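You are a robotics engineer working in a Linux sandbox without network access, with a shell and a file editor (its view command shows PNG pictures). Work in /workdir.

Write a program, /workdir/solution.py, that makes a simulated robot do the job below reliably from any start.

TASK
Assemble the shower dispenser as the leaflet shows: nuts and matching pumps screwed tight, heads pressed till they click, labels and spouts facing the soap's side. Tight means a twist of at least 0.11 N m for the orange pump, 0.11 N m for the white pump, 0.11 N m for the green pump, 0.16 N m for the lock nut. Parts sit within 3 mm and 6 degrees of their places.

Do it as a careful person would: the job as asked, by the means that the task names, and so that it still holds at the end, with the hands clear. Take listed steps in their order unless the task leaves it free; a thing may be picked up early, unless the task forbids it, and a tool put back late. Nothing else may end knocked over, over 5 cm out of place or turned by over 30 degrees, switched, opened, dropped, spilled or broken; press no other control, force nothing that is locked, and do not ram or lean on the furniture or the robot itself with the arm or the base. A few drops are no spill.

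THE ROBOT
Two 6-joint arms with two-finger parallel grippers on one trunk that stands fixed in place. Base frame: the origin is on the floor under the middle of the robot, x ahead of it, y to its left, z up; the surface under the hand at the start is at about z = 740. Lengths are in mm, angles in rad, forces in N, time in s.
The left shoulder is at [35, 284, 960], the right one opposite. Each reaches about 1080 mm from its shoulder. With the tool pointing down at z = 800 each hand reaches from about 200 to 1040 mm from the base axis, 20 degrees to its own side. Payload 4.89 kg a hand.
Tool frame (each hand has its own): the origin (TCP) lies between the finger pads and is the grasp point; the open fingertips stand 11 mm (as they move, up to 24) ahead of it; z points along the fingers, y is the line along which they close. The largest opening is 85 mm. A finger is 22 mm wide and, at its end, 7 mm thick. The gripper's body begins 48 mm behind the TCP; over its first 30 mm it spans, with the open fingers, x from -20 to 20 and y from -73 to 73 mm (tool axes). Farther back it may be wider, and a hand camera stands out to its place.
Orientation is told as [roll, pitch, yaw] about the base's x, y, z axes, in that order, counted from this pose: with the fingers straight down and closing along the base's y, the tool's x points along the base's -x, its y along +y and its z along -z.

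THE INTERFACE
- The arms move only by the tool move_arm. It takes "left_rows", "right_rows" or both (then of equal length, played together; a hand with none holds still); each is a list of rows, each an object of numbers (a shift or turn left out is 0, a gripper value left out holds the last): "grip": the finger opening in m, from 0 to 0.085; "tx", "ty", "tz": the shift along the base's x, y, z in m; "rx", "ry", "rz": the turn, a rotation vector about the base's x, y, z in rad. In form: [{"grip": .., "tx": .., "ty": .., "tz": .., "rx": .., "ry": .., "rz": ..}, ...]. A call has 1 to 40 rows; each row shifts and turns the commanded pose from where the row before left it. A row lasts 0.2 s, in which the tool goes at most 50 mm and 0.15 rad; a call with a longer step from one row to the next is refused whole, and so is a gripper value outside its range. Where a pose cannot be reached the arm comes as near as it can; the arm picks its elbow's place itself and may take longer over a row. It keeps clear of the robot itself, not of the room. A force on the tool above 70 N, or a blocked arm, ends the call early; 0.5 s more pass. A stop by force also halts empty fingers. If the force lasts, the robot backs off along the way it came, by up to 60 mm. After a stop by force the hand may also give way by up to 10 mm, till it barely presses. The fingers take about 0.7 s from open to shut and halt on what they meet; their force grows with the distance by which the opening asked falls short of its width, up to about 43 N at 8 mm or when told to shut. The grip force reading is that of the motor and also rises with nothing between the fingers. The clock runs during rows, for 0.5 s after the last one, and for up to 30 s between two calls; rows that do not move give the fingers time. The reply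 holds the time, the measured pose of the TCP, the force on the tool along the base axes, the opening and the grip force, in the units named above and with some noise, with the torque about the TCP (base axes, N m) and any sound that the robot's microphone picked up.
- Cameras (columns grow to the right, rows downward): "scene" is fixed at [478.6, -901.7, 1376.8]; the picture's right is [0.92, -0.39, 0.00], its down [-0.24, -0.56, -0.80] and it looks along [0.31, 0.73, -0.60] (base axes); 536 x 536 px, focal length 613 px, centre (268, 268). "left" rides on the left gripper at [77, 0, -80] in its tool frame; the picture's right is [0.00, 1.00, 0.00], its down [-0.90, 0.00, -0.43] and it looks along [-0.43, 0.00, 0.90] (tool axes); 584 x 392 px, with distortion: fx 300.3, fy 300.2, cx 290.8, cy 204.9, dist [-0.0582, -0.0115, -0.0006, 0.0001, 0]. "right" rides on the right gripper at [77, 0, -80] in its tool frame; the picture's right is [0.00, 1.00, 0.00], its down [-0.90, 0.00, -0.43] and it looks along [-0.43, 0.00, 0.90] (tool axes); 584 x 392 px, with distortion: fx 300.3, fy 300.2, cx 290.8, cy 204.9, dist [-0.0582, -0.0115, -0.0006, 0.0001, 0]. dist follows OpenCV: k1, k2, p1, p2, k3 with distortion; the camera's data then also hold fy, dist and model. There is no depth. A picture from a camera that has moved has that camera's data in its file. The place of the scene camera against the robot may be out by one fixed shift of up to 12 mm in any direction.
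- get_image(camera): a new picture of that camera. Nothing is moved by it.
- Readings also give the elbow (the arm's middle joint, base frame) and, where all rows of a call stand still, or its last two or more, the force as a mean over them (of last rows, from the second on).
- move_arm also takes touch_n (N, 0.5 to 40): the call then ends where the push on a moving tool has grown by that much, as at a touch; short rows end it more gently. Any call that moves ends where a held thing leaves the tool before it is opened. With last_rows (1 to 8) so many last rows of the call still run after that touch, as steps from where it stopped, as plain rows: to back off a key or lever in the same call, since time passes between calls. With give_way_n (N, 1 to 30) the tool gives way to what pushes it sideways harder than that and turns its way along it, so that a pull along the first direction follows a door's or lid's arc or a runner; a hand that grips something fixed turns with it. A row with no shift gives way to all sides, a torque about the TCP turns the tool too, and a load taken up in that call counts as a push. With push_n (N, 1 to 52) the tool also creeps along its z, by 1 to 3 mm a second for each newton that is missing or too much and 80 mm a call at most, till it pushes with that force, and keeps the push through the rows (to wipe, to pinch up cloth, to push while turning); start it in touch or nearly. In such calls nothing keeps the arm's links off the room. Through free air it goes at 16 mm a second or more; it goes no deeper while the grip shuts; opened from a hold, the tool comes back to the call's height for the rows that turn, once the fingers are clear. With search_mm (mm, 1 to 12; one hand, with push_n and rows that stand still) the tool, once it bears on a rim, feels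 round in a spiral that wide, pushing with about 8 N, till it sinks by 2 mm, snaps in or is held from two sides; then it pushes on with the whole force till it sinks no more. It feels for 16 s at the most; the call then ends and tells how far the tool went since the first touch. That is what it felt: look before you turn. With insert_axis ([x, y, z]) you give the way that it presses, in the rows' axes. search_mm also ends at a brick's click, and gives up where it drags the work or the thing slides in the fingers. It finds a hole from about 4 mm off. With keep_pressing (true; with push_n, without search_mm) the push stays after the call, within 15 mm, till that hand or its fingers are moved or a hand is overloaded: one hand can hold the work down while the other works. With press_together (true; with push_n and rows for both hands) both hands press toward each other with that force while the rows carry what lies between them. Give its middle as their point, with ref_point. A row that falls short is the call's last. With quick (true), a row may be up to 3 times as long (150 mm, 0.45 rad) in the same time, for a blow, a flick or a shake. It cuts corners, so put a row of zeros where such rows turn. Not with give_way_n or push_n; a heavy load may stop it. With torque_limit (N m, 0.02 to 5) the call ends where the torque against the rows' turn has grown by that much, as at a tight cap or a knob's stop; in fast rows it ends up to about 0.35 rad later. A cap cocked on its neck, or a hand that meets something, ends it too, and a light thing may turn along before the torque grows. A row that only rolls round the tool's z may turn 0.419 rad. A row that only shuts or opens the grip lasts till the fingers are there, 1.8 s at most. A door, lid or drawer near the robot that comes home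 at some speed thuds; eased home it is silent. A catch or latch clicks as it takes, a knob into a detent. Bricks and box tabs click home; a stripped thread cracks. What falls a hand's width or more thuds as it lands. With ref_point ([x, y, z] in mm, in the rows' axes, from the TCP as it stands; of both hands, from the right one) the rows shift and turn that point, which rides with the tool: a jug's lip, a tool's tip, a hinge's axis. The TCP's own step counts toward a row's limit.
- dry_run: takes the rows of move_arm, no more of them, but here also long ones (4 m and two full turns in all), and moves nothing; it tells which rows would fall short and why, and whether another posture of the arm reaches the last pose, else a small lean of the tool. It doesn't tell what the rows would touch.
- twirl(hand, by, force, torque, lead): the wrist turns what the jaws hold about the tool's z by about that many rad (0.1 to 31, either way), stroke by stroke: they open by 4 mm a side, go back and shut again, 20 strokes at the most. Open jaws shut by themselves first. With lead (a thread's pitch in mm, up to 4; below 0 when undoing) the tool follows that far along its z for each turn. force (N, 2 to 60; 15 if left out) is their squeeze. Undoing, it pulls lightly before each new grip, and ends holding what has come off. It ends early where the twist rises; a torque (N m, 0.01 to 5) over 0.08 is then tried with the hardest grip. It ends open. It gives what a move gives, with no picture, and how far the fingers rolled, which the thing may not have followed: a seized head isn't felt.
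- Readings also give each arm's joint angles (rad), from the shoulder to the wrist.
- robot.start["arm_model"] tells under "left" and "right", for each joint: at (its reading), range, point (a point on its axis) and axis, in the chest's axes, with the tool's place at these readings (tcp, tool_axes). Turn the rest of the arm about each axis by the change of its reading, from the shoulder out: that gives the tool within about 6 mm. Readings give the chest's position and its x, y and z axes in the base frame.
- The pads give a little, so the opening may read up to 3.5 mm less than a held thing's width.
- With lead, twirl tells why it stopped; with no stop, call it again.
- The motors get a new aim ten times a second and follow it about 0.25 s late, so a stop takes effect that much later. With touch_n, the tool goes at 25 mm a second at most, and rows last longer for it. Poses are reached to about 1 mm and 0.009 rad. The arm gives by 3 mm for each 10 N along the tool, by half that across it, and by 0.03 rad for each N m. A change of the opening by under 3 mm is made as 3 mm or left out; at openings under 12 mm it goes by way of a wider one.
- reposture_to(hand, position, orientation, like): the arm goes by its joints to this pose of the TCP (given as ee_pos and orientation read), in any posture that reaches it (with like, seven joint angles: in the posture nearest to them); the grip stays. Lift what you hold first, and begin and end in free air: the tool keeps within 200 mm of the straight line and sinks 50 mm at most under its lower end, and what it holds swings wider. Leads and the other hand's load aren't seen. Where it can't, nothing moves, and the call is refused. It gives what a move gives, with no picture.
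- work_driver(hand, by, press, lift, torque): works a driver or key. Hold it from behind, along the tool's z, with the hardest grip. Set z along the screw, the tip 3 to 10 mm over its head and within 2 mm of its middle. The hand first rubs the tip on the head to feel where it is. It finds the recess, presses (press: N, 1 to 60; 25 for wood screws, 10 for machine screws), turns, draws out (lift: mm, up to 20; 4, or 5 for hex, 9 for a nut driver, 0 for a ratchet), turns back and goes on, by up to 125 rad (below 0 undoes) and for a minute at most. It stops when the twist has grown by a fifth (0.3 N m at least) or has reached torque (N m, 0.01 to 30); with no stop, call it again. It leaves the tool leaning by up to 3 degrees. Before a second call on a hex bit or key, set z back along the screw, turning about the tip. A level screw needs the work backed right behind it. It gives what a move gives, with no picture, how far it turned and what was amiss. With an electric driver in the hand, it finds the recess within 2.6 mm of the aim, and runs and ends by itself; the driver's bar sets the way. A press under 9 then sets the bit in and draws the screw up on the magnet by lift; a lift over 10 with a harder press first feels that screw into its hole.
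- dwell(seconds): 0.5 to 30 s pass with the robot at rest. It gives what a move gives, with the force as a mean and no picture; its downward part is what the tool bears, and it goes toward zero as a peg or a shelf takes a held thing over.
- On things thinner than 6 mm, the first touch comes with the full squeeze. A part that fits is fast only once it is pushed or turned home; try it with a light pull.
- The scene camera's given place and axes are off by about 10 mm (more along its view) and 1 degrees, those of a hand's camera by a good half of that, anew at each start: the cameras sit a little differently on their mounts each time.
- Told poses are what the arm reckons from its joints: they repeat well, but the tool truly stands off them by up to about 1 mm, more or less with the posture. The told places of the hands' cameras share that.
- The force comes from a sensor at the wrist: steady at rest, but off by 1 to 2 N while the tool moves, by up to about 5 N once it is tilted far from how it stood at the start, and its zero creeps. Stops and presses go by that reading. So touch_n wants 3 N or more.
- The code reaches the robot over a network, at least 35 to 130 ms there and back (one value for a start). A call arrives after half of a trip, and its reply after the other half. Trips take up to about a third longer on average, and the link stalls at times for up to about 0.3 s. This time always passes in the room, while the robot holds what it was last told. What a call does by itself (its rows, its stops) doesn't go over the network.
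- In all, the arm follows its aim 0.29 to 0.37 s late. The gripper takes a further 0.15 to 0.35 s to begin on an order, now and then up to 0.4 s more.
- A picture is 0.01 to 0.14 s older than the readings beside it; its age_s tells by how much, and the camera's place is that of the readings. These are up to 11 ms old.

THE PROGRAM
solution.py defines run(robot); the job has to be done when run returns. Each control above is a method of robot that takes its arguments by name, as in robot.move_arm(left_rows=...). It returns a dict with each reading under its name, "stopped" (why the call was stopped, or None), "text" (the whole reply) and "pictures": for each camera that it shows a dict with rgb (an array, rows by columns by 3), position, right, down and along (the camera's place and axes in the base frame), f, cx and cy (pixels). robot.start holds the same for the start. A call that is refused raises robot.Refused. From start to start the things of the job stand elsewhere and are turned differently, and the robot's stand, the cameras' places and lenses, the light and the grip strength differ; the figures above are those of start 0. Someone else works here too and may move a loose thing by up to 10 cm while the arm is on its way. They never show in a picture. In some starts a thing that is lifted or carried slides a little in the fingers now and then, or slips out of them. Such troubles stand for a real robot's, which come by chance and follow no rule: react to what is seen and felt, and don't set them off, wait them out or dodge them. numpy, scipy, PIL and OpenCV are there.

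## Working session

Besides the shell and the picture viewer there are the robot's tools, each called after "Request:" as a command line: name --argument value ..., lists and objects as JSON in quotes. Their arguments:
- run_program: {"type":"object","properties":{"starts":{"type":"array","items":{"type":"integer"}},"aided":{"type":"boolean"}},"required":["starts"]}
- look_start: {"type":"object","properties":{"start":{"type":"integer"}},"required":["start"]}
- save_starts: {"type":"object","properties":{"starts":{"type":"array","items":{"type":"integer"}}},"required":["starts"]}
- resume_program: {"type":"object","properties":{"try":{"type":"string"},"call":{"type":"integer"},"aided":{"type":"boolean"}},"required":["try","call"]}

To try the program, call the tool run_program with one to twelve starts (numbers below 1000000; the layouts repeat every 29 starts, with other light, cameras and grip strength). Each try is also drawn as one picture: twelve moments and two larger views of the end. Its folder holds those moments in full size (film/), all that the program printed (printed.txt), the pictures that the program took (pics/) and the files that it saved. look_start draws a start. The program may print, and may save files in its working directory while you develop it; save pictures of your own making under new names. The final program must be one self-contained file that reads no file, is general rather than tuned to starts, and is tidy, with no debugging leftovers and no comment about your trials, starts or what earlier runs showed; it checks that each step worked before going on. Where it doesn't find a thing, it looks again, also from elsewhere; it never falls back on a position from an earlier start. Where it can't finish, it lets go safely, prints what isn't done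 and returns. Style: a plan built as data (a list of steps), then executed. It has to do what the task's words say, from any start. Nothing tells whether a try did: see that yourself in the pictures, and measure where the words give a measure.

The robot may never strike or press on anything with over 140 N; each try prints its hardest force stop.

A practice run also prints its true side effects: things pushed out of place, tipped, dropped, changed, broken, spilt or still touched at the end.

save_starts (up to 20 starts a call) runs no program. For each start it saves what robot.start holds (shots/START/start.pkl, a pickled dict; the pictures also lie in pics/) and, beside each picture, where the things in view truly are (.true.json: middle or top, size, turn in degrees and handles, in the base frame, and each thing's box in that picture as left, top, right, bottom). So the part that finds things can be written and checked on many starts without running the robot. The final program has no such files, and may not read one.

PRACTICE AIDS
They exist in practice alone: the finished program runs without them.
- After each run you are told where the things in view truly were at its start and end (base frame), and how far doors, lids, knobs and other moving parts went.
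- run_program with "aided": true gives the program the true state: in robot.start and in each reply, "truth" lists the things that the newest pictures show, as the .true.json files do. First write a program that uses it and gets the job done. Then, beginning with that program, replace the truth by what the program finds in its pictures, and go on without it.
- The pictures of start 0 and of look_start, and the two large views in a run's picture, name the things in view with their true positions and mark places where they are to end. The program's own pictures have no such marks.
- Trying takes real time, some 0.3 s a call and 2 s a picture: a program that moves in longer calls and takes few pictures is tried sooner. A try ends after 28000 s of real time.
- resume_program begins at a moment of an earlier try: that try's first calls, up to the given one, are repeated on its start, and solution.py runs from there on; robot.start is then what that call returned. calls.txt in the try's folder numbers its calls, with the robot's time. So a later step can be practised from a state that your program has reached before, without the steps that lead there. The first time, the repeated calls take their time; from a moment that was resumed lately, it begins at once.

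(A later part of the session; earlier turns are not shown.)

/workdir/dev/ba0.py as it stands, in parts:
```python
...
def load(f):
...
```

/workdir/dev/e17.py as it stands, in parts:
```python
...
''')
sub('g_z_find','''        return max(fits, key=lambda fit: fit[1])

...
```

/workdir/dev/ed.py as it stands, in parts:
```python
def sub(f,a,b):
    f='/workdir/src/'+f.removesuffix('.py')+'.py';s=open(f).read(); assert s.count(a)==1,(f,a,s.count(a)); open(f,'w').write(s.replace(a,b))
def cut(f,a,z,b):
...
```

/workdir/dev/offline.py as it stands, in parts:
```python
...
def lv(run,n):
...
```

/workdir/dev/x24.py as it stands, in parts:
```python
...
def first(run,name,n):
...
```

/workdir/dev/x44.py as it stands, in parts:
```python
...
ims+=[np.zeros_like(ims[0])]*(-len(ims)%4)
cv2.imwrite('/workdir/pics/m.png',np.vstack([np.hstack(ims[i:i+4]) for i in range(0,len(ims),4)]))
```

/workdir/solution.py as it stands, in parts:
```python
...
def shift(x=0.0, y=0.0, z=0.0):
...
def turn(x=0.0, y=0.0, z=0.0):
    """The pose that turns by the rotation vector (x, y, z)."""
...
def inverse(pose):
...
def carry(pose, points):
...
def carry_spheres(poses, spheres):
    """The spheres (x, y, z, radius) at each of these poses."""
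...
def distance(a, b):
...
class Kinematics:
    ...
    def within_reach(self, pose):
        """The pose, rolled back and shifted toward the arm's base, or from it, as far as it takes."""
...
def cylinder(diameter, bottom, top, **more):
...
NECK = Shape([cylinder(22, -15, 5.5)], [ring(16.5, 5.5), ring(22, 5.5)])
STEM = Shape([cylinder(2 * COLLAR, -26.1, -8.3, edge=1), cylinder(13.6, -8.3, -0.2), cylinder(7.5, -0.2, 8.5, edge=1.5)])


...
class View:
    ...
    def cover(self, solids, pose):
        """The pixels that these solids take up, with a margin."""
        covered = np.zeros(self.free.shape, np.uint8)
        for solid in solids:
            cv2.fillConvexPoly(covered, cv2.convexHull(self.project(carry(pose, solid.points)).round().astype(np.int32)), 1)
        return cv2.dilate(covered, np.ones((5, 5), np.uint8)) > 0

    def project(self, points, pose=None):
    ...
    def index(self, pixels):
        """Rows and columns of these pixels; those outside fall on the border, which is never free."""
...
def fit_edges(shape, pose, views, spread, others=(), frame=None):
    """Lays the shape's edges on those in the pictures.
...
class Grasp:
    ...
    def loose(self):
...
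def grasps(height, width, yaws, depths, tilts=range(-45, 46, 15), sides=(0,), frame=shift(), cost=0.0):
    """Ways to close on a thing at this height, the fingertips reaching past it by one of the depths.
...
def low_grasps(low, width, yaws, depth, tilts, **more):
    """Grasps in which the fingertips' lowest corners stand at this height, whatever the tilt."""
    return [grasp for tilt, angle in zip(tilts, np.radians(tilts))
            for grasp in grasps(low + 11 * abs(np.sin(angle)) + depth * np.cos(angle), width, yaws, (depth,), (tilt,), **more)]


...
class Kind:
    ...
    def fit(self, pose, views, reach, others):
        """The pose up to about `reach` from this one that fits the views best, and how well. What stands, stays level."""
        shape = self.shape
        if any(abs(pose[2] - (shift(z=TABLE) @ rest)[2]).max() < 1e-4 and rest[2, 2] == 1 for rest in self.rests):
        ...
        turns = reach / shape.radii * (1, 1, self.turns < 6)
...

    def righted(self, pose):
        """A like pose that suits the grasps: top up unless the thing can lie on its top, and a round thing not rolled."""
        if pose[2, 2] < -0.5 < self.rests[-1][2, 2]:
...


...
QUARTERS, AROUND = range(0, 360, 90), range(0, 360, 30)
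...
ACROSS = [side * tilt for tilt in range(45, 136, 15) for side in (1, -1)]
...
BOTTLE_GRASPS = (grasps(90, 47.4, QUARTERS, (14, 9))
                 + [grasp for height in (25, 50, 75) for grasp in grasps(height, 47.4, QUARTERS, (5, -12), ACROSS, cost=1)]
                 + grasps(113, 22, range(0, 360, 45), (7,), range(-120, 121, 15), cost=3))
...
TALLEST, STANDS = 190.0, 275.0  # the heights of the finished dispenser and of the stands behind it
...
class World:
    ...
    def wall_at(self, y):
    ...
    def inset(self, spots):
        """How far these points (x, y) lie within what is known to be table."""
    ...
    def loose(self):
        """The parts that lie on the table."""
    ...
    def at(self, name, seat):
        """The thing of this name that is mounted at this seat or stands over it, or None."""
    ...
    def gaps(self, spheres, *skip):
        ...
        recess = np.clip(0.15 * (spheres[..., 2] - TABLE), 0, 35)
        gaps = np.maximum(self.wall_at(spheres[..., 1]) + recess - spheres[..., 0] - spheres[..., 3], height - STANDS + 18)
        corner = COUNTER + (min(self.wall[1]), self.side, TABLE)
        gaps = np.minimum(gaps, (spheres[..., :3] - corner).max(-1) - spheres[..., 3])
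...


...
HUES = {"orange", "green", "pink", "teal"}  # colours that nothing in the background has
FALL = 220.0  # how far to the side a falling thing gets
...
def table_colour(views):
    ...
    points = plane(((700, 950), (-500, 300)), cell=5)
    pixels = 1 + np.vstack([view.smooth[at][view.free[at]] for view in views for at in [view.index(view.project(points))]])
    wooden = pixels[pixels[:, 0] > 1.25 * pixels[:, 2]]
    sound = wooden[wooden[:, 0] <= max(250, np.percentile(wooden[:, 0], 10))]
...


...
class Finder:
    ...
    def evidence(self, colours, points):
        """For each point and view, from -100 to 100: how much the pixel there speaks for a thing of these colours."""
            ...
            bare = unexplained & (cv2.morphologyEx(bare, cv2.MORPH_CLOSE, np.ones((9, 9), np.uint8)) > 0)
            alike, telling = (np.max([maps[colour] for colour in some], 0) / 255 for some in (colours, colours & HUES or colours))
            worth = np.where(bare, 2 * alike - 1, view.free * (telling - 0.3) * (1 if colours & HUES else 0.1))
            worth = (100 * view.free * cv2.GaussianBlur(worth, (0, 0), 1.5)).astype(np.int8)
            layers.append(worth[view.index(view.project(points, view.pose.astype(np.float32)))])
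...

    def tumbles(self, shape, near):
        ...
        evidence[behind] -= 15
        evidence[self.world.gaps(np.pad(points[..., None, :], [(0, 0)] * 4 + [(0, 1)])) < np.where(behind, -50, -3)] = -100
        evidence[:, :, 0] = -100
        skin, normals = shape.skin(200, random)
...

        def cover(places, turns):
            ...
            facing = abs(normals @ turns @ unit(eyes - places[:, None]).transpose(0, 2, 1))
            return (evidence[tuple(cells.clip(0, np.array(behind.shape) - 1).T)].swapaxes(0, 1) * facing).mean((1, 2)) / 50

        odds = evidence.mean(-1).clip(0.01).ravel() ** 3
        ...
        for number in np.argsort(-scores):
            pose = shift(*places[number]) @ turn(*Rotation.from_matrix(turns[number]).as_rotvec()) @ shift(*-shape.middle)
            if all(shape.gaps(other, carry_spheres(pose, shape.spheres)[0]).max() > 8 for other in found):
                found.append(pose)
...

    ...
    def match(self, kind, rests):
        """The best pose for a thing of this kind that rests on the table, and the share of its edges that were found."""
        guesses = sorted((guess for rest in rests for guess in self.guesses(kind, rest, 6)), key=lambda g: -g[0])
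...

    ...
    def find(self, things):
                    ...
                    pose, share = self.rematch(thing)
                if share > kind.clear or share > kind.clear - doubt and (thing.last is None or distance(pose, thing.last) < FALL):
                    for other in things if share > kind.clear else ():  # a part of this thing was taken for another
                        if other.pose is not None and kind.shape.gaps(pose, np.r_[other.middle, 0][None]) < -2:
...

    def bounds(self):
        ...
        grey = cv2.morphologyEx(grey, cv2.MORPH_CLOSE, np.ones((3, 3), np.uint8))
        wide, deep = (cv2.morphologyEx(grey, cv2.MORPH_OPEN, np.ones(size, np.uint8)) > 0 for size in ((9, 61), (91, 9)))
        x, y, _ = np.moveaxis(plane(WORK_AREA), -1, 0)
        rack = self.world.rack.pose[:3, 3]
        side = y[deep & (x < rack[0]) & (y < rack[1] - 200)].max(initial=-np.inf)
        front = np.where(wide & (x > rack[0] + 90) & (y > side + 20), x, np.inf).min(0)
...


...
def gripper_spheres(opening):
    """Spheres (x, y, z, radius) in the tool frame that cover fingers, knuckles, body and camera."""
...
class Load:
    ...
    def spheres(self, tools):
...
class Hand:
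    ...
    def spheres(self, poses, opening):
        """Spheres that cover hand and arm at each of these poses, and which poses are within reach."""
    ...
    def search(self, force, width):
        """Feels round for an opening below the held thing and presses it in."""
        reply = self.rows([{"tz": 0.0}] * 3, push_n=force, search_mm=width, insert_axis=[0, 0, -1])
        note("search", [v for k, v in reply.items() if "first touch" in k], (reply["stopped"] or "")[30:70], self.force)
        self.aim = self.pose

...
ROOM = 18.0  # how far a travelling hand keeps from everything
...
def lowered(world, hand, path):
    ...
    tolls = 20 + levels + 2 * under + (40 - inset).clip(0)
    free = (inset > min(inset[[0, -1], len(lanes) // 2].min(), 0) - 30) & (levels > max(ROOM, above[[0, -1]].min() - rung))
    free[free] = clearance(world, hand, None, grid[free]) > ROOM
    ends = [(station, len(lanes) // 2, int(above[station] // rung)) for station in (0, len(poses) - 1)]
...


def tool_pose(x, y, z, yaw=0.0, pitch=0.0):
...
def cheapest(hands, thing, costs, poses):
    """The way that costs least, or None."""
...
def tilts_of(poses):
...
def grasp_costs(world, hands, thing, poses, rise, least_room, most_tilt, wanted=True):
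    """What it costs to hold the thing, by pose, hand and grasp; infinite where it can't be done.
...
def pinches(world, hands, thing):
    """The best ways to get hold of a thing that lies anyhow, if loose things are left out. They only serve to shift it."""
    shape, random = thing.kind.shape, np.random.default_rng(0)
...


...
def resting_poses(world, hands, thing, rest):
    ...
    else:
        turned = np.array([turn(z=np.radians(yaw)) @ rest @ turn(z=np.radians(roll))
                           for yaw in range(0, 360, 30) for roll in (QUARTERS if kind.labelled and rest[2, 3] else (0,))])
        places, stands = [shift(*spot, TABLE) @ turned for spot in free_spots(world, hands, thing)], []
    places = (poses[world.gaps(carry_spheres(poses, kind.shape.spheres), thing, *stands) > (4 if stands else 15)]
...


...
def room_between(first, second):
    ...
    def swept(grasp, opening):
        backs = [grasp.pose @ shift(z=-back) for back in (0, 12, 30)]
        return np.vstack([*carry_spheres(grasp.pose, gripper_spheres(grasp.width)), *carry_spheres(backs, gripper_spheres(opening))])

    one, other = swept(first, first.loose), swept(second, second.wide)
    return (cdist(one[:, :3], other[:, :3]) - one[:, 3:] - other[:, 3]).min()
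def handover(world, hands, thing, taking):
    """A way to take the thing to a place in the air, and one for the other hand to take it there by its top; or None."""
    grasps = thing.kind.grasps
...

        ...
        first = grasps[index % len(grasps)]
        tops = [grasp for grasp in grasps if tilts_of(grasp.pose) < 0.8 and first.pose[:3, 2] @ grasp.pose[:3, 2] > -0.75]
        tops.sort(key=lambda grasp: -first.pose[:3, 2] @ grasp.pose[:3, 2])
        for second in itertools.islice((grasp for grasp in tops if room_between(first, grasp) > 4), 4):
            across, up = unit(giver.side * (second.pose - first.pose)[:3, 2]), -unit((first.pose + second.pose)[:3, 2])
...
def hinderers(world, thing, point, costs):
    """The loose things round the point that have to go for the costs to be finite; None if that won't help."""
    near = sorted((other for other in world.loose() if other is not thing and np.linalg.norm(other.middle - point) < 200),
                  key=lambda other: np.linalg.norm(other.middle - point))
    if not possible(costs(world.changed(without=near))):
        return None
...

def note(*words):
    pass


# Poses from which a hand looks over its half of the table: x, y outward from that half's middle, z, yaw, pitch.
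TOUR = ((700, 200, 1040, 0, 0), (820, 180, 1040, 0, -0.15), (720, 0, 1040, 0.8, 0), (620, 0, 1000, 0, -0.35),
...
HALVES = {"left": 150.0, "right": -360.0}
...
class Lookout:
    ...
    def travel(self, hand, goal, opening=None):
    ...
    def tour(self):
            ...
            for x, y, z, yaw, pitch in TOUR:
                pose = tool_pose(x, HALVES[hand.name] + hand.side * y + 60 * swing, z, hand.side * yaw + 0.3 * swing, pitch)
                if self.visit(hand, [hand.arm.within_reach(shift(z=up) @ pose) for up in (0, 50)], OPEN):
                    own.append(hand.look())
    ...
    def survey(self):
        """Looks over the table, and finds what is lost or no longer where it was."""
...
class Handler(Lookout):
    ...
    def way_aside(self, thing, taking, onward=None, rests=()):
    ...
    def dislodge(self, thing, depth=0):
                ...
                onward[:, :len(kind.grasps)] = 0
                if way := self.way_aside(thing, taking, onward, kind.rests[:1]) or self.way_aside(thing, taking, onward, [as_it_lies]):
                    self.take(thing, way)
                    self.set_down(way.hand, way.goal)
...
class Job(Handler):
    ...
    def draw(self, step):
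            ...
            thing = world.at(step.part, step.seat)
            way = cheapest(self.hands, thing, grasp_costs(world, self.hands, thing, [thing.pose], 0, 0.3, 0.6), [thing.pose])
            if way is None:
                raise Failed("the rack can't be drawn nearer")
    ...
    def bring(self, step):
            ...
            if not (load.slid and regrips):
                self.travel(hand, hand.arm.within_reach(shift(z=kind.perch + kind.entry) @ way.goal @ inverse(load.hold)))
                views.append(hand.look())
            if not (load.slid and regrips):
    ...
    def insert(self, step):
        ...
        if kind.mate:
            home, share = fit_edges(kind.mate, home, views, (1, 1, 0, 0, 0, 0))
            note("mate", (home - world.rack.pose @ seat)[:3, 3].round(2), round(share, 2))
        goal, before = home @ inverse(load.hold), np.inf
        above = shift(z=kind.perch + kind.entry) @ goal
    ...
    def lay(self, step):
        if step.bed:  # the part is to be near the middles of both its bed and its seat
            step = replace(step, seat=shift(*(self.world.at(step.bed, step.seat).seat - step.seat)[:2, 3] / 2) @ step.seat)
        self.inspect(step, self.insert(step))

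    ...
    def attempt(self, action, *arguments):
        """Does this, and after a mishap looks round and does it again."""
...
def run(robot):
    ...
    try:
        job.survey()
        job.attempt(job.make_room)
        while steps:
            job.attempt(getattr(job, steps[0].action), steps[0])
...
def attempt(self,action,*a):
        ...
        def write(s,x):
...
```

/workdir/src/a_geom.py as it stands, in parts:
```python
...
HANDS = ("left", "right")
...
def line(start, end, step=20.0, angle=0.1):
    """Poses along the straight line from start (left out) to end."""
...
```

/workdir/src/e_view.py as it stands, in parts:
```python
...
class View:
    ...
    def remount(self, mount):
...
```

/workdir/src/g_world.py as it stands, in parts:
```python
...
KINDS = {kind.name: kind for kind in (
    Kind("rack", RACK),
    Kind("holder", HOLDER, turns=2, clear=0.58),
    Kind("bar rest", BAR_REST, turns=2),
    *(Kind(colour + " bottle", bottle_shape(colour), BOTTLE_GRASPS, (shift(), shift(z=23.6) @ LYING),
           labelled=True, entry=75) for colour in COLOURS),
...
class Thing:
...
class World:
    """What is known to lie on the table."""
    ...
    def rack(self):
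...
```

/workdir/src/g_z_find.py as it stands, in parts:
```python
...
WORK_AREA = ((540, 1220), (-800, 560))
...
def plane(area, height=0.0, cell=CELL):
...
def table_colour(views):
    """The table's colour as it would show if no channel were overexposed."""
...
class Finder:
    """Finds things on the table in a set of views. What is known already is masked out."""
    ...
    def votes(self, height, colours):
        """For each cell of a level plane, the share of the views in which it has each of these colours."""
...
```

```bash
cd /workdir; sed -n 148,160p runs/043_start268/log.txt | cut -c1-150; python - <<'E'
import pickle,numpy as np,glob
rows=[]
for run in sorted(glob.glob('/workdir/runs/0[34]*_start*')):
    ss=sorted(glob.glob(run+'/s0*.pkl'))
    if not ss: continue
    st=pickle.load(open(ss[0],'rb'))
    if st['n']>130 or 'side' not in st: continue
    ys=[(p[1,3],n) for n,p,s in st['things'] if p is not None]
    s=int(run.split('start')[1])
    rows.append((s%29,run[-12:],st['side'],round(min(ys)[0]),min(ys)[1],round(st['things'][0][1][1,3])))
cur=None
for r in sorted(rows):
    if r[0]!=cur: print(); print(r[0],end=': ');cur=r[0]
    print(r[2],f'({r[3]})',end='  ')
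E
cat dev/ortho.py | head -30
```

```text
[268 596s]   guess white bottle [ 830. -550.  740.] 0.31 0.57
[268 596s]   guess white bottle [ 838. -544.  740.] 0.29 0.47
[268 596s]   guess white bottle [1105. -221.  740.] 0.28 0.42
[268 596s]   guess white bottle [ 832. -545.  740.] 0.27 0.45
[268 596s]   guess white bottle [ 844. -549.  740.] 0.27 0.45
[268 596s]   guess white bottle [ 839. -543.  740.] 0.24 0.46
[268 596s]   guess white bottle [ 809. -523.  763.] 0.44 0.29
[268 596s]   guess white bottle [ 795. -534.  761.] 0.41 0.25
[268 596s]   guess white bottle [ 799. -510.  764.] 0.41 0.31
[268 596s]   guess white bottle [ 806. -507.  762.] 0.4 0.0
[268 596s]   guess white bottle [ 820. -532.  764.] 0.39 0.42
[268 596s]   guess white bottle [ 871. -524.  760.] 0.38 0.0
[268 596s]   guess white bottle [ 830. -550.  740.] 0.31 0.57

0: -647.5 (-597)  -645.0 (-596)  -647.5 (-597)  -647.5 (-596)  
1: -645.0 (-555)  -647.5 (-555)  -647.5 (-556)  -647.5 (-556)  
2: -597.5 (-489)  -602.5 (-489)  -600.0 (-490)  -597.5 (-489)  
3: -500.0 (-418)  -497.5 (-418)  -500.0 (-419)  -500.0 (-419)  
4: -645.0 (-501)  -645.0 (-500)  -647.5 (-501)  -645.0 (-501)  
5: -550.0 (-453)  -547.5 (-452)  -550.0 (-452)  
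6: -497.5 (-414)  -497.5 (-414)  -497.5 (-413)  
7: -545.0 (-551)  -650.0 (-553)  -537.5 (-522)  
8: -647.5 (-573)  -647.5 (-573)  -647.5 (-573)  
9: -552.5 (-476)  -550.0 (-477)  -547.5 (-477)  
10: -547.5 (-435)  -547.5 (-436)  -550.0 (-435)  
11: -600.0 (-508)  -597.5 (-508)  -602.5 (-507)  
12: -647.5 (-549)  -647.5 (-549)  -647.5 (-549)  
13: -602.5 (-522)  -600.0 (-521)  -602.5 (-522)  -600.0 (-522)  
14: -697.5 (-633)  -697.5 (-634)  -697.5 (-634)  
15: -697.5 (-524)  -697.5 (-525)  -695.0 (-524)  
16: -600.0 (-499)  -600.0 (-499)  -597.5 (-499)  
17: -497.5 (-389)  -497.5 (-389)  -497.5 (-388)  
18: -595.0 (-526)  -602.5 (-526)  -602.5 (-526)  
19: -695.0 (-637)  -695.0 (-638)  -697.5 (-637)  
20: -645.0 (-545)  -645.0 (-545)  -645.0 (-545)  
21: -497.5 (-420)  -500.0 (-421)  -500.0 (-420)  
22: -497.5 (-405)  -497.5 (-405)  -497.5 (-405)  -500.0 (-405)  
23: -645.0 (-596)  -647.5 (-596)  -647.5 (-597)  -647.5 (-597)  
24: -497.5 (-422)  -497.5 (-423)  -500.0 (-423)  -500.0 (-422)  
25: -647.5 (-553)  -645.0 (-553)  -647.5 (-552)  
26: -552.5 (-397)  -547.5 (-397)  -550.0 (-397)  
27: -552.5 (-455)  -547.5 (-454)  -547.5 (-455)  
28: -600.0 (-522)  -597.5 (-521)  -597.5 (-521)  def ortho(v,P,z,x0,x1,y0,y1,k=8,axis='z',grid=10):
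    xs=np.arange(x0,x1,1/k);ys=np.arange(y1,y0,-1/k);X,Y=np.meshgrid(xs,ys);Z=np.full_like(X,z)
    pts=np.stack({'z':(X,Y,Z),'y':(X,Z,Y),'x':(Z,X,Y)}[axis],-1)
    uv=v.project(carry(P,pts)).astype(np.float32);im=cv2.remap(v.rgb[:,:,::-1],uv,None,cv2.INTER_CUBIC)
    im=np.ascontiguousarray(im)
    for x in range(int(np.ceil(x0/grid)*grid),int(x1),grid):
        for y in range(int(np.ceil(y0/grid)*grid),int(y1),grid): cv2.circle(im,(int(round((x-x0)*k)),int(round((y1-y)*k))),1,(0,0,255),-1)
        cv2.putText(im,str(x),(int((x-x0)*k)-8,12),0,0.4,(255,0,0),1)
    for y in range(int(np.ceil(y0/grid)*grid),int(y1),grid): cv2.putText(im,str(y),(0,int((y1-y)*k)+4),0,0.4,(255,0,0),1)
    return im
```

```bash
cd /workdir; export OMP_NUM_THREADS=1 OPENBLAS_NUM_THREADS=1; cat > dev/x45.py <<'E'
exec(open('/workdir/dev/offline.py').read())
def note(*w): pass
os.makedirs('/workdir/dev/grey',exist_ok=True)
runs=sorted(glob.glob('/workdir/runs/0[34]*_start*'))
part=int(sys.argv[1])
for run in runs[part::2]:
    ss=sorted(glob.glob(run+'/s0*.pkl'))
    if not ss: continue
    st=pickle.load(open(ss[0],'rb'))
    if st['n']>130 or 'side' not in st: continue
    ns=sorted(int(f[-8:-4]) for f in glob.glob(run+'/v*.pkl'))
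    V=[lv(run,n) for n in ns if n<=st['n']][:24]
    for h,m in zip(HANDS,st['mounts']):
        own=[v for v in V if v.d['hand']==h];w=table_colour(own)
        for v in own: v.wood=w;v.remount(m)
    W=World([Thing(KINDS[k],p,s) for k,p,s in st['things'] if k in('rack','bar')])
    F=Finder(V,W)
    np.savez_compressed('/workdir/dev/grey/'+os.path.basename(run),g=(255*F.votes(0,['steel'])['steel']).astype(np.uint8),rack=W.rack.pose,side=st['side'],wall=np.array(st['wall']))
E
time (python dev/x45.py 0 & python dev/x45.py 1; wait); ls dev/grey | wc -l
```

```text
96
real	1m19.514s
user	2m28.417s
sys	0m2.459s
```

```bash
cd /workdir; cat > dev/x46.py <<'E'
import glob,numpy as np,cv2
fs=sorted(glob.glob('/workdir/dev/grey/*.npz'),key=lambda f:(int(f.split('start')[1][:-4])%29,f))
sel=[f for f in fs if int(f.split('start')[1][:-4])%29 in (7,14,3,19)][:12]
ims=[]
for f in sel:
    d=np.load(f);im=cv2.cvtColor(d['g'][::-1,::-1].copy(),cv2.COLOR_GRAY2BGR)
    c=im.shape[1]-1-int((d['side']+800)/2.5);cv2.line(im,(c,0),(c,15),(0,0,255),2)
    cv2.putText(im,f.split('/')[-1][:-4],(5,im.shape[0]-5),0,0.5,(0,255,255),1);ims.append(im)
while len(ims)%3: ims.append(ims[0]*0)
cv2.imwrite('/workdir/pics/m.png',np.vstack([np.hstack(ims[i:i+3]) for i in range(0,len(ims),3)]))
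E
python dev/x46.py
```

```text
(no output)
```

View /workdir/pics/m.png

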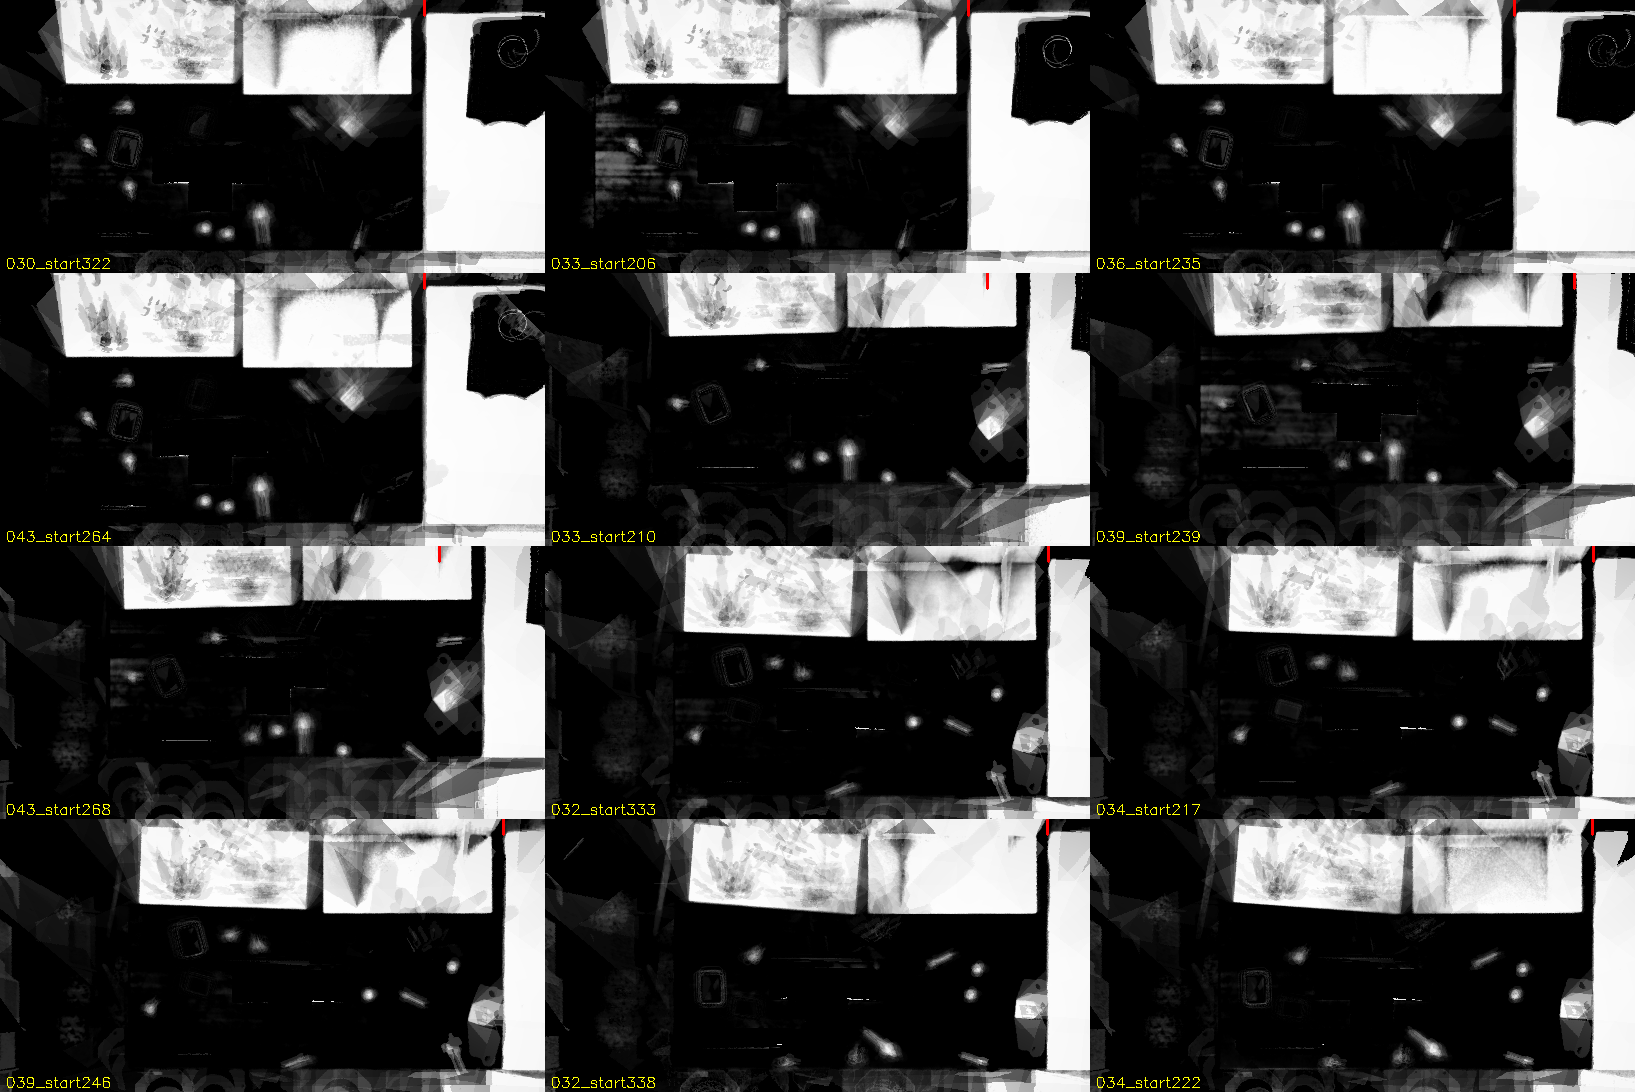

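```bash
cd /workdir; export OMP_NUM_THREADS=1; cat > dev/x47.py <<'E'
exec(open('/workdir/dev/offline.py').read())
fs=sorted(glob.glob('/workdir/dev/grey/*.npz'),key=lambda f:(int(f.split('start')[1][:-4])%29,f))
cur=None
for f in fs:
    d=np.load(f);rack=d['rack'][:3,3]
    grey=(d['g']>0.4*255).astype(np.uint8);grey=cv2.morphologyEx(grey,cv2.MORPH_CLOSE,np.ones((3,3),np.uint8))
    deep=cv2.morphologyEx(grey,cv2.MORPH_OPEN,np.ones((91,9),np.uint8))>0
    x,y,_=np.moveaxis(plane(WORK_AREA),-1,0)
    old=y[deep&(x<rack[0])&(y<rack[1]-200)].max(initial=-np.inf)
    new=y[deep&(abs(x-rack[0]+20)<20)&(y<rack[1]-200)].max(initial=-np.inf)
    L=int(f.split('start')[1][:-4])%29
    if L!=cur: print();print(L,round(rack[0]),end=': ');cur=L
    print(new if new==old else f'[{old}->{new}]',end=' ')
E
python dev/x47.py
```

```text
0 814: [-647.5->-652.5] [-645.0->-647.5] [-647.5->-650.0] [-647.5->-652.5] 
1 794: [-645.0->-650.0] [-647.5->-650.0] [-647.5->-650.0] [-647.5->-650.0] 
2 795: -597.5 -602.5 -600.0 -602.5 
3 795: -500.0 [-497.5->-500.0] -500.0 [-500.0->-502.5] 
4 795: [-645.0->-647.5] [-645.0->-647.5] [-647.5->-650.0] [-645.0->-647.5] 
5 795: -550.0 -547.5 -550.0 
6 801: [-497.5->-500.0] [-497.5->-502.5] [-497.5->-500.0] 
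7 903: [-545.0->-650.0] -650.0 [-537.5->-650.0] 
8 807: [-647.5->-650.0] [-647.5->-650.0] [-647.5->-652.5] 
9 808: -552.5 -550.0 -547.5 
10 795: -550.0 -547.5 -550.0 
11 799: -600.0 -597.5 -602.5 
12 802: [-647.5->-650.0] [-647.5->-650.0] -647.5 
13 797: -602.5 -600.0 -602.5 -600.0 
14 794: -697.5 -697.5 -697.5 
15 795: -697.5 -697.5 -695.0 
16 808: -600.0 -600.0 -597.5 
17 752: [-497.5->-500.0] -497.5 -497.5 
18 795: -595.0 -602.5 -602.5 
19 801: -695.0 [-695.0->-697.5] -697.5 
20 805: [-645.0->-650.0] [-645.0->-650.0] [-645.0->-650.0] 
21 796: [-497.5->-500.0] -500.0 -500.0 
22 795: [-497.5->-500.0] [-497.5->-500.0] [-497.5->-500.0] -500.0 
23 795: [-645.0->-652.5] [-647.5->-652.5] [-647.5->-652.5] [-647.5->-655.0] 
24 795: [-497.5->-502.5] [-497.5->-502.5] [-500.0->-505.0] [-500.0->-502.5] 
25 808: [-647.5->-650.0] [-645.0->-647.5] [-647.5->-650.0] 
26 809: -552.5 -547.5 -550.0 
27 795: -552.5 -547.5 -547.5 
28 795: -600.0 -597.5 -597.5 
```

```bash
cd /workdir; cat dev/ed.py; cat > /tmp/edits.py <<'E'
def sub(f,a,b):
    p='/workdir/src/'+f+'.py';s=open(p).read();assert s.count(a)==1,(f,a,s.count(a));open(p,'w').write(s.replace(a,b))
sub('g_z_find',"side = y[deep & (x < rack[0]) & (y < rack[1] - 200)]","side = y[deep & (x > rack[0] - 40) & (x < rack[0]) & (y < rack[1] - 200)]")
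sub('d_parts',"cylinder(13.6, -8.3, -0.2), cylinder(7.5, -0.2, 8.5, edge=1.5)])","cylinder(13.6, -8.3, -0.2),\n              cylinder(7.5, -0.2, 8.5, edge=1.5)])")
sub('e_view',"""            cv2.fillConvexPoly(covered, cv2.convexHull(self.project(carry(pose, solid.points)).round().astype(np.int32)), 1)
""","""            pixels = self.project(carry(pose, solid.points))
            cv2.fillConvexPoly(covered, cv2.convexHull(pixels.round().astype(np.int32)), 1)
""")
sub('g_world',"""    return [grasp for tilt, angle in zip(tilts, np.radians(tilts))
            for grasp in grasps(low + 11 * abs(np.sin(angle)) + depth * np.cos(angle), width, yaws, (depth,), (tilt,), **more)]
""","""    levels = [low + 11 * abs(np.sin(angle)) + depth * np.cos(angle) for angle in np.radians(tilts)]
    return [grasp for tilt, level in zip(tilts, levels)
            for grasp in grasps(level, width, yaws, (depth,), (tilt,), **more)]
""")
sub('g_world','"""The pose up to about `reach` from this one that fits the views best, and how well. What stands, stays level."""','"""The pose within about `reach` of this one that fits the views best, and how well. What stands stays level."""')
sub('g_world','"""A like pose that suits the grasps: top up unless the thing can lie on its top, and a round thing not rolled."""','"""A like pose that suits the grasps: top up unless the thing can lie on its top, a round thing not rolled."""')
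sub('g_world',"+ [grasp for height in (25, 50, 75) for grasp in grasps(height, 47.4, QUARTERS, (5, -12), ACROSS, cost=1)]","+ [grasp for z in (25, 50, 75) for grasp in grasps(z, 47.4, QUARTERS, (5, -12), ACROSS, cost=1)]")
sub('g_world',"""        gaps = np.maximum(self.wall_at(spheres[..., 1]) + recess - spheres[..., 0] - spheres[..., 3], height - STANDS + 18)
""","""        ahead = self.wall_at(spheres[..., 1]) + recess - spheres[..., 0] - spheres[..., 3]
        gaps = np.maximum(ahead, height - STANDS + 18)
""")
sub('g_z_find',"""    pixels = 1 + np.vstack([view.smooth[at][view.free[at]] for view in views for at in [view.index(view.project(points))]])
""","""    places = [view.index(view.project(points)) for view in views]
    pixels = 1 + np.vstack([view.smooth[at][view.free[at]] for view, at in zip(views, places)])
""")
sub('g_z_find',"""            alike, telling = (np.max([maps[colour] for colour in some], 0) / 255 for some in (colours, colours & HUES or colours))
""","""            alike, telling = (np.max([maps[colour] for colour in some], 0) / 255
                              for some in (colours, colours & HUES or colours))
""")
sub('g_z_find',"""        evidence[self.world.gaps(np.pad(points[..., None, :], [(0, 0)] * 4 + [(0, 1)])) < np.where(behind, -50, -3)] = -100
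""","""        gaps = self.world.gaps(np.pad(points[..., None, :], [(0, 0)] * 4 + [(0, 1)]))
        evidence[gaps < np.where(behind, -50, -3)] = -100
""")
sub('g_z_find',"""            return (evidence[tuple(cells.clip(0, np.array(behind.shape) - 1).T)].swapaxes(0, 1) * facing).mean((1, 2)) / 50
""","""            covered = evidence[tuple(cells.clip(0, np.array(behind.shape) - 1).T)].swapaxes(0, 1)
            return (covered * facing).mean((1, 2)) / 50
""")
sub('g_z_find',"""            pose = shift(*places[number]) @ turn(*Rotation.from_matrix(turns[number]).as_rotvec()) @ shift(*-shape.middle)
""","""            turned = turn(*Rotation.from_matrix(turns[number]).as_rotvec())
            pose = shift(*places[number]) @ turned @ shift(*-shape.middle)
""")
sub('g_z_find','"""The best pose for a thing of this kind that rests on the table, and the share of its edges that were found."""','"""The best pose for a thing of this kind that rests on the table, and the share of its edges that show."""')
sub('g_z_find',"""                if share > kind.clear or share > kind.clear - doubt and (thing.last is None or distance(pose, thing.last) < FALL):
""","""                likely = share > kind.clear - doubt and (thing.last is None or distance(pose, thing.last) < FALL)
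                if likely or share > kind.clear:
""")
sub('g_z_find',"""        wide, deep = (cv2.morphologyEx(grey, cv2.MORPH_OPEN, np.ones(size, np.uint8)) > 0 for size in ((9, 61), (91, 9)))
""","""        wide, deep = (cv2.morphologyEx(grey, cv2.MORPH_OPEN, np.ones(size, np.uint8)) > 0
                      for size in ((9, 61), (91, 9)))
""")
sub('i_plan',"""    free = (inset > min(inset[[0, -1], len(lanes) // 2].min(), 0) - 30) & (levels > max(ROOM, above[[0, -1]].min() - rung))
""","""    over_table = inset > min(inset[[0, -1], len(lanes) // 2].min(), 0) - 30
    free = over_table & (levels > max(ROOM, above[[0, -1]].min() - rung))
""")
sub('i_plan','"""The best ways to get hold of a thing that lies anyhow, if loose things are left out. They only serve to shift it."""','"""The best grasps for shifting a thing that lies anyhow, if other loose things are left out."""')
sub('i_plan',"""        turned = np.array([turn(z=np.radians(yaw)) @ rest @ turn(z=np.radians(roll))
                           for yaw in range(0, 360, 30) for roll in (QUARTERS if kind.labelled and rest[2, 3] else (0,))])
""","""        rolls = np.radians(QUARTERS if kind.labelled and rest[2, 3] else (0,))
        turned = np.array([turn(z=yaw) @ rest @ turn(z=roll) for yaw in np.radians(AROUND) for roll in rolls])
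""")
sub('i_plan',"""        return np.vstack([*carry_spheres(grasp.pose, gripper_spheres(grasp.width)), *carry_spheres(backs, gripper_spheres(opening))])
""","""        return np.vstack([*carry_spheres(grasp.pose, gripper_spheres(grasp.width)),
                          *carry_spheres(backs, gripper_spheres(opening))])
""")
sub('i_plan','"""A way to take the thing to a place in the air, and one for the other hand to take it there by its top; or None."""','"""A way to lift the thing to a place in the air, and one for the other hand to take its top there; or None."""')
sub('i_plan',"""        tops = [grasp for grasp in grasps if tilts_of(grasp.pose) < 0.8 and first.pose[:3, 2] @ grasp.pose[:3, 2] > -0.75]
""","""        tops = [grasp for grasp in grasps
                if tilts_of(grasp.pose) < 0.8 and first.pose[:3, 2] @ grasp.pose[:3, 2] > -0.75]
""")
sub('i_plan',"""    near = sorted((other for other in world.loose() if other is not thing and np.linalg.norm(other.middle - point) < 200),
                  key=lambda other: np.linalg.norm(other.middle - point))
""","""    away = {other: np.linalg.norm(other.middle - point) for other in world.loose() if other is not thing}
    near = sorted((other for other in away if away[other] < 200), key=away.get)
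""")
sub('k_job',"""                pose = tool_pose(x, HALVES[hand.name] + hand.side * y + 60 * swing, z, hand.side * yaw + 0.3 * swing, pitch)
""","""                across = HALVES[hand.name] + hand.side * y + 60 * swing
                pose = tool_pose(x, across, z, hand.side * yaw + 0.3 * swing, pitch)
""")
sub('k_job',"""                if way := self.way_aside(thing, taking, onward, kind.rests[:1]) or self.way_aside(thing, taking, onward, [as_it_lies]):
""","""                way = self.way_aside(thing, taking, onward, kind.rests[:1])
                if way := way or self.way_aside(thing, taking, onward, [as_it_lies]):
""")
sub('k_job',"""            way = cheapest(self.hands, thing, grasp_costs(world, self.hands, thing, [thing.pose], 0, 0.3, 0.6), [thing.pose])
""","""            costs = grasp_costs(world, self.hands, thing, [thing.pose], 0, 0.3, 0.6)
            way = cheapest(self.hands, thing, costs, [thing.pose])
""")
sub('k_job',"""                self.travel(hand, hand.arm.within_reach(shift(z=kind.perch + kind.entry) @ way.goal @ inverse(load.hold)))
""","""                above = shift(z=kind.perch + kind.entry) @ way.goal @ inverse(load.hold)
                self.travel(hand, hand.arm.within_reach(above))
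""")
sub('k_job',"""            step = replace(step, seat=shift(*(self.world.at(step.bed, step.seat).seat - step.seat)[:2, 3] / 2) @ step.seat)
""","""            off = (self.world.at(step.bed, step.seat).seat - step.seat)[:2, 3]
            step = replace(step, seat=shift(*off / 2) @ step.seat)
""")
sub('k_job',"""            home, share = fit_edges(kind.mate, home, views, (1, 1, 0, 0, 0, 0))
            note("mate", (home - world.rack.pose @ seat)[:3, 3].round(2), round(share, 2))
""","""            home = fit_edges(kind.mate, home, views, (1, 1, 0, 0, 0, 0))[0]
            note("mate", (home - world.rack.pose @ seat)[:3, 3].round(2))
""")
sub('h_hand',"""        reply = self.rows([{"tz": 0.0}] * 3, push_n=force, search_mm=width, insert_axis=[0, 0, -1])
        note("search", [v for k, v in reply.items() if "first touch" in k], (reply["stopped"] or "")[30:70], self.force)
""","""        self.rows([{"tz": 0.0}] * 3, push_n=force, search_mm=width, insert_axis=[0, 0, -1])
        note("search", self.force)
""")
sub('k_job',"""        job.survey()
        job.attempt(job.make_room)
""","""        job.survey()
        job.attempt(job.make_room)
""")
E
python /tmp/edits.py
cat > dev/tidy.py <<'E'
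import glob,re,ast,builtins
s=''.join(open(f).read() for f in sorted(glob.glob('/workdir/src/*.py')))
s=s.replace('def note(*words):\n    pass\n\n\n','')
s=re.sub(r'^ *note\(.*\n','',s,flags=re.M)
assert 'note(' not in s
open('/workdir/solution.py','w').write(s)
t=ast.parse(s)
for i,l in enumerate(s.splitlines(),1):
    if len(l)>120 or l!=l.rstrip(): print('line',i,len(l))
loads={n.id for n in ast.walk(t) if isinstance(n,ast.Name) and isinstance(n.ctx,ast.Load)}
attrs={n.attr for n in ast.walk(t) if isinstance(n,ast.Attribute) and isinstance(n.ctx,ast.Load)}
defined=set(dir(builtins))
for n in ast.walk(t):
    if isinstance(n,(ast.FunctionDef,ast.ClassDef)):
        defined.add(n.name)
        if n.name not in loads|attrs and not n.name.startswith('__'): print('unused def',n.name)
    if isinstance(n,ast.alias):
        defined.add(n.asname or n.name)
        if (n.asname or n.name) not in loads: print('unused import',n.name)
    if isinstance(n,ast.Name) and isinstance(n.ctx,ast.Store):
        defined.add(n.id)
        if n.id not in loads|attrs and n.id!='_': print('unused name',n.id,n.lineno)
    if isinstance(n,ast.arg): defined.add(n.arg)
    if isinstance(n,ast.ExceptHandler) and n.name: defined.add(n.name)
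    if isinstance(n,ast.Attribute) and isinstance(n.ctx,ast.Store) and n.attr not in attrs: print('unused attr',n.attr,n.lineno)
    if isinstance(n,ast.FunctionDef):
        L={m.id for m in ast.walk(n) if isinstance(m,ast.Name) and isinstance(m.ctx,ast.Load)}
        S={m.id for m in ast.walk(n) if isinstance(m,ast.Name) and isinstance(m.ctx,ast.Store)}|{m.arg for m in ast.walk(n) if isinstance(m,ast.arg)}
        if S-L-{'_','self'}: print('unused local',n.name,S-L-{'_','self'})
print('undefined',loads-defined,'lines',s.count('\n'))
E
python dev/tidy.py; python -c "import solution"; grep -n "#" solution.py | grep -v "^[0-9]*:# ---" | cut -c1-170 | sed 's/^\([0-9]*\):.*#/\1 #/'
```

```text
def sub(f,a,b):
    f='/workdir/src/'+f.removesuffix('.py')+'.py';s=open(f).read(); assert s.count(a)==1,(f,a,s.count(a)); open(f,'w').write(s.replace(a,b))
def cut(f,a,z,b):
    """replace from marker a up to (not including) marker z"""
    f='/workdir/src/'+f.removesuffix('.py')+'.py';s=open(f).read(); assert s.count(a)==1,(f,a,s.count(a)); i=s.index(a);j=s.index(z,i+1) if z else len(s); open(f,'w').write(s[:i]+b+s[j:])
unused local mask {'unexplained'}
unused def draw
unused def lay
unused def screw
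unused def press
undefined set() lines 2182
100 # the tool at orientation [0, 0, 0]
205 # larger gaps are all alike
230 # its outline shows as an edge
231 # it looks like the table, and things may lie on it
284 # end for end
310 # The rack's frame: x along the pockets, the tray toward -y, the origin on the table under the middle pocket.
314 # the radius of a pump's collar
358 # the spout points to -y
367 # What nuts, pumps and heads go onto, each in the frame of the part when it is home.
376 # neighbouring edge points err alike, so each counts for less than one
408 # the table's colour in this camera
596 # Edges of an open finger that show against the room: both ends, y counted from the pad.
677 # of the tool in the thing's frame
680 # it is firm and exact enough for seating the thing
718 # how it lies on the table, and how else after a fall
719 # how many turns about z leave it alike
720 # only a label tells its four sides apart
721 # the share of its edges that shows in most light
722 # how far it may turn about the tool's axis between the fingers
723 # how far its edges may seem to move while it is held fast
724 # from how far above its seat it is lowered
725 # how far above its seat it may be let go
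726 # how far the tool may lean when it sets it there
727 # how far above its seat it stands till it is screwed or pressed home
728 # how far it may tip on its seat
729 # what it goes onto, in the seat's frame
772 # above the dish's rim
793 # the heights of the finished dispenser and of the stands behind it
794 # the corner of a counter, from the stands, the side table and the table top
800 # None while it is in a hand or lost
801 # its pose in the rack's frame, once it is mounted
802 # its pose when it was lost
817 # points (x, y) that are known to be on the table
818 # for some y, the x at which the stands at the back begin
819 # the y at which the side table begins
892 # colours that nothing in the background has
893 # how far to the side a falling thing gets
946 # the name and pose of each part that is still to be seated
1025 # the stands are pale, and not solid
1096 # a spout that lies over something is easily missed
1111 # a part of this thing was taken for another
1151 # in the tool frame
1186 # where it lay on the table
1187 # its pose in the tool frame
1215 # the error of the camera's told place on the hand
1216 # the commanded pose, from which rows count
1218 # poses at which the arm met something
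1327 # from how far the fingers go straight at a thing
1328 # how far a thing is lifted straight up
1329 # how far a travelling hand keeps from everything
1330 # the added cost of a grasp like one with which the hand has met something
1648 # Poses from which a hand looks over its half of the table: x, y outward from that half's middle, z, yaw, pitch.
1653 # the evidence above which a side bears the label
1692 # an open bottle stays upright
1788 # how far the rack is about to be drawn toward the robot
1956 # a method of Job
1958 # the part's pose in the rack's frame when the step is done
1959 # of its thread
1961 # how far to the side the part may show; all but the soap are guided by their seats
1962 # the part in which it lies loose
1978 # how far above or below its seat a part may show
1979 # how far the rack may be drawn toward the robot
1980 # the forces that are tried on a head
1981 # how far the hand goes before the rack follows
2053 # the load hides too much, and the fit has caught on other edges
2119 # the part is to be near the middles of both its bed and its seat
```

```bash
cd /workdir; export OMP_NUM_THREADS=1 OPENBLAS_NUM_THREADS=1; (python dev/x39.py 043_start268 033_start210 043_start263 & python dev/x39.py 043_start264 039_start246 043_start273; wait) 2>&1 | tail; cat dev/all.sh; timeout 500 dev/all.sh dev/dry.py 2>&1 | cut -c1-160 | tail -35
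```

```text
Traceback (most recent call last):
  File "/workdir/dev/x39.py", line 16, in <module>
    g=min(ref.named(t.kind.name),key=lambda x:distance(x.pose,t.pose));k=t.kind
  File "/workdir/dev/x39.py", line 16, in <lambda>
    g=min(ref.named(t.kind.name),key=lambda x:distance(x.pose,t.pose));k=t.kind
                                              ~~~~~~~~^^^^^^^^^^^^^^^
  File "<string>", line 65, in distance
TypeError: 'NoneType' object is not subscriptable
039_start246 25s tours 1 []
043_start273 25s tours 1 []
#!/bin/bash
# usage: all.sh script ; runs it on all survey folders, two at a time
export OMP_NUM_THREADS=1 OPENBLAS_NUM_THREADS=1; cd /workdir
L=($(ls runs | grep -E '^0(19|20|21)_' | sort -t t -k3 -n))
python $1 ${L[@]:0:15} > /tmp/a.txt 2>&1 & python $1 ${L[@]:15} > /tmp/b.txt 2>&1; wait; cat /tmp/a.txt /tmp/b.txt
0 23s | oB:r wB:r gB:r bar:r nut:r nut:r oP:r wP:r wP:r gP:r head:l head:l head:r head:l head:r dish:l soap:r
1 23s | oB:r wB:r gB:r bar:r nut:l nut:r oP:r wP:r gP:r head:l head:r head:l head:r dish:l soap:r soap:l
2 26s | oB:r wB:r gB:r bar:r nut:l nut:r oP:r wP:r gP:r gP:r head:l head:l head:r head:l head:r dish:l soap:l soap:l
3 25s | oB:r wB:r gB:r bar:l nut:l nut:r oP:l wP:r wP:r gP:r gP:r head:l head:l head:l dish:l soap:l
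4 24s | oB:r wB:r gB:r bar:r nut:r wP:r nut:r oP:r wP:r gP:r gP:l head:l head:r head:l head:r dish:l soap:l
5 23s | oB:r wB:r gB:l bar:r nut:r nut:l nut:r oP:r wP:r gP:r head:l head:l head:l head:r dish:l soap:l
6 25s | oB:l wB:r gB:r bar:r nut:l nut:r oP:r oP:r wP:r wP:r gP:r head:l head:l head:l dish:l soap:l soap:l
7 35s | oB:r wB:r gB:r bar:r PULL63 head:l nut:l soap:r nut:l nut:l nut:r nut:r oP:r oP:l wP:l wP:r gP:r head:r head:l head:r head:l head:r dish:l soap:r soap:l
8 21s | oB:r wB:r gB:r bar:r nut:r nut:r oP:r wP:r wP:r gP:r head:l head:r head:l head:r dish:r soap:l
9 21s | oB:r wB:r gB:r bar:r nut:l nut:r oP:r wP:r wP:l gP:r head:l head:l head:l head:r dish:l soap:l
10 24s | oB:r wB:r gB:r bar:r nut:l nut:r nut:r oP:l wP:r gP:r head:l head:r head:l head:r head:r dish:l soap:l
11 26s | oB:r wB:r gB:r bar:r nut:l nut:r oP:r wP:r wP:l gP:r gP:l head:l head:l head:r head:r head:r dish:l soap:l
12 24s | oB:r wB:r gB:r bar:r nut:r nut:r oP:r oP:l wP:r gP:r head:l head:l head:r head:l head:r dish:l soap:l
13 31s | oB:r wB:r gB:r bar:r nut:l nut:r oP:r oP:l wP:r wP:l gP:r gP:l head:l head:l head:r head:l head:r dish:r dish:l soap:l
14 22s | oB:r wB:r gB:r bar:r nut:r nut:r oP:r wP:r wP:r gP:r head:r head:l head:r head:l head:r dish:l soap:l
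15 23s | oB:l wB:r gB:r bar:r nut:l nut:r oP:r oP:r wP:r gP:r head:r head:l head:r head:r head:r dish:l soap:r
16 24s | oB:l wB:r gB:r bar:r nut:r nut:r nut:r oP:r oP:l wP:r gP:r head:l head:l head:r head:l head:r dish:l soap:l
17 30s | oB:r wB:r gB:r NOVIEW bar:l PULL35 nut:r nut:r NOVIEW oP:r wP:r gP:r head:l head:l head:l dish:l soap:l
18 23s | oB:r wB:r gB:r bar:r nut:r nut:r oP:r oP:l wP:r gP:l head:l head:r head:r dish:l soap:r
19 20s | oB:r wB:r gB:r bar:r nut:r nut:r oP:r wP:r gP:r head:r head:r head:l head:r dish:l soap:l
20 23s | oB:r wB:r gB:r bar:r nut:r nut:r oP:r oP:l wP:r gP:r head:l head:l head:r head:r head:r dish:l soap:l
21 25s | oB:r wB:r gB:r bar:r nut:l nut:r oP:r oP:r wP:r wP:r gP:l head:l head:l head:r head:r dish:l soap:l
22 28s | oB:l wB:r gB:r bar:r nut:l nut:r nut:r oP:r oP:r wP:r wP:r gP:r gP:r head:l head:l head:l dish:l soap:l
23 29s nut:r | oB:r wB:r gB:r bar:r nut:r nut:r oP:r oP:l wP:r wP:l gP:r gP:l head:l head:l head:r head:l head:r dish:l soap:r
24 26s | oB:r wB:r gB:r bar:r nut:r nut:l nut:r nut:r oP:r wP:r gP:l gP:l head:l head:l head:l head:r dish:l soap:l
25 25s soap:r | oB:r wB:r gB:r bar:r nut:l nut:l nut:r oP:r wP:r gP:r gP:r head:l head:l head:r head:l head:r dish:l soap:l
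26 23s | oB:l wB:r gB:r bar:r nut:l nut:r oP:r wP:l gP:r gP:l head:l head:l head:l head:r dish:l soap:l soap:r
27 26s | oB:r wB:r gB:l bar:r nut:l nut:r nut:r oP:r oP:r wP:r wP:l gP:r head:l head:r head:l head:r dish:l soap:l
28 19s | oB:r wB:r gB:r bar:r nut:r nut:r oP:r wP:r gP:r head:l head:r head:l head:r dish:l soap:r
```

```bash
cd /workdir; export OMP_NUM_THREADS=1 OPENBLAS_NUM_THREADS=1; sed -i 's/        g=min(ref.named/        if any(x.pose is None for x in ref.named(t.kind.name)): out.append(f"{t.kind.name} now at {t.pose[:3,3].round()}");continue\n        g=min(ref.named/' dev/x39.py; (python dev/x39.py 043_start268 043_start263 & python dev/x39.py 033_start210 043_start264; wait) 2>&1 | tail; python dev/tidy.py | tail -1; rm -rf src_old6; cp -r src src_old6; cp solution.py dev/tidy6.py; md5sum solution.py
```

```text
043_start268 24s tours 1 ['white bottle now at [ 834. -551.  740.]']
033_start210 25s tours 1 []
043_start263 24s tours 1 []
043_start264 24s tours 1 []
undefined set() lines 2182
122962d51c78ec4ac04791e8741b9d94  solution.py
```

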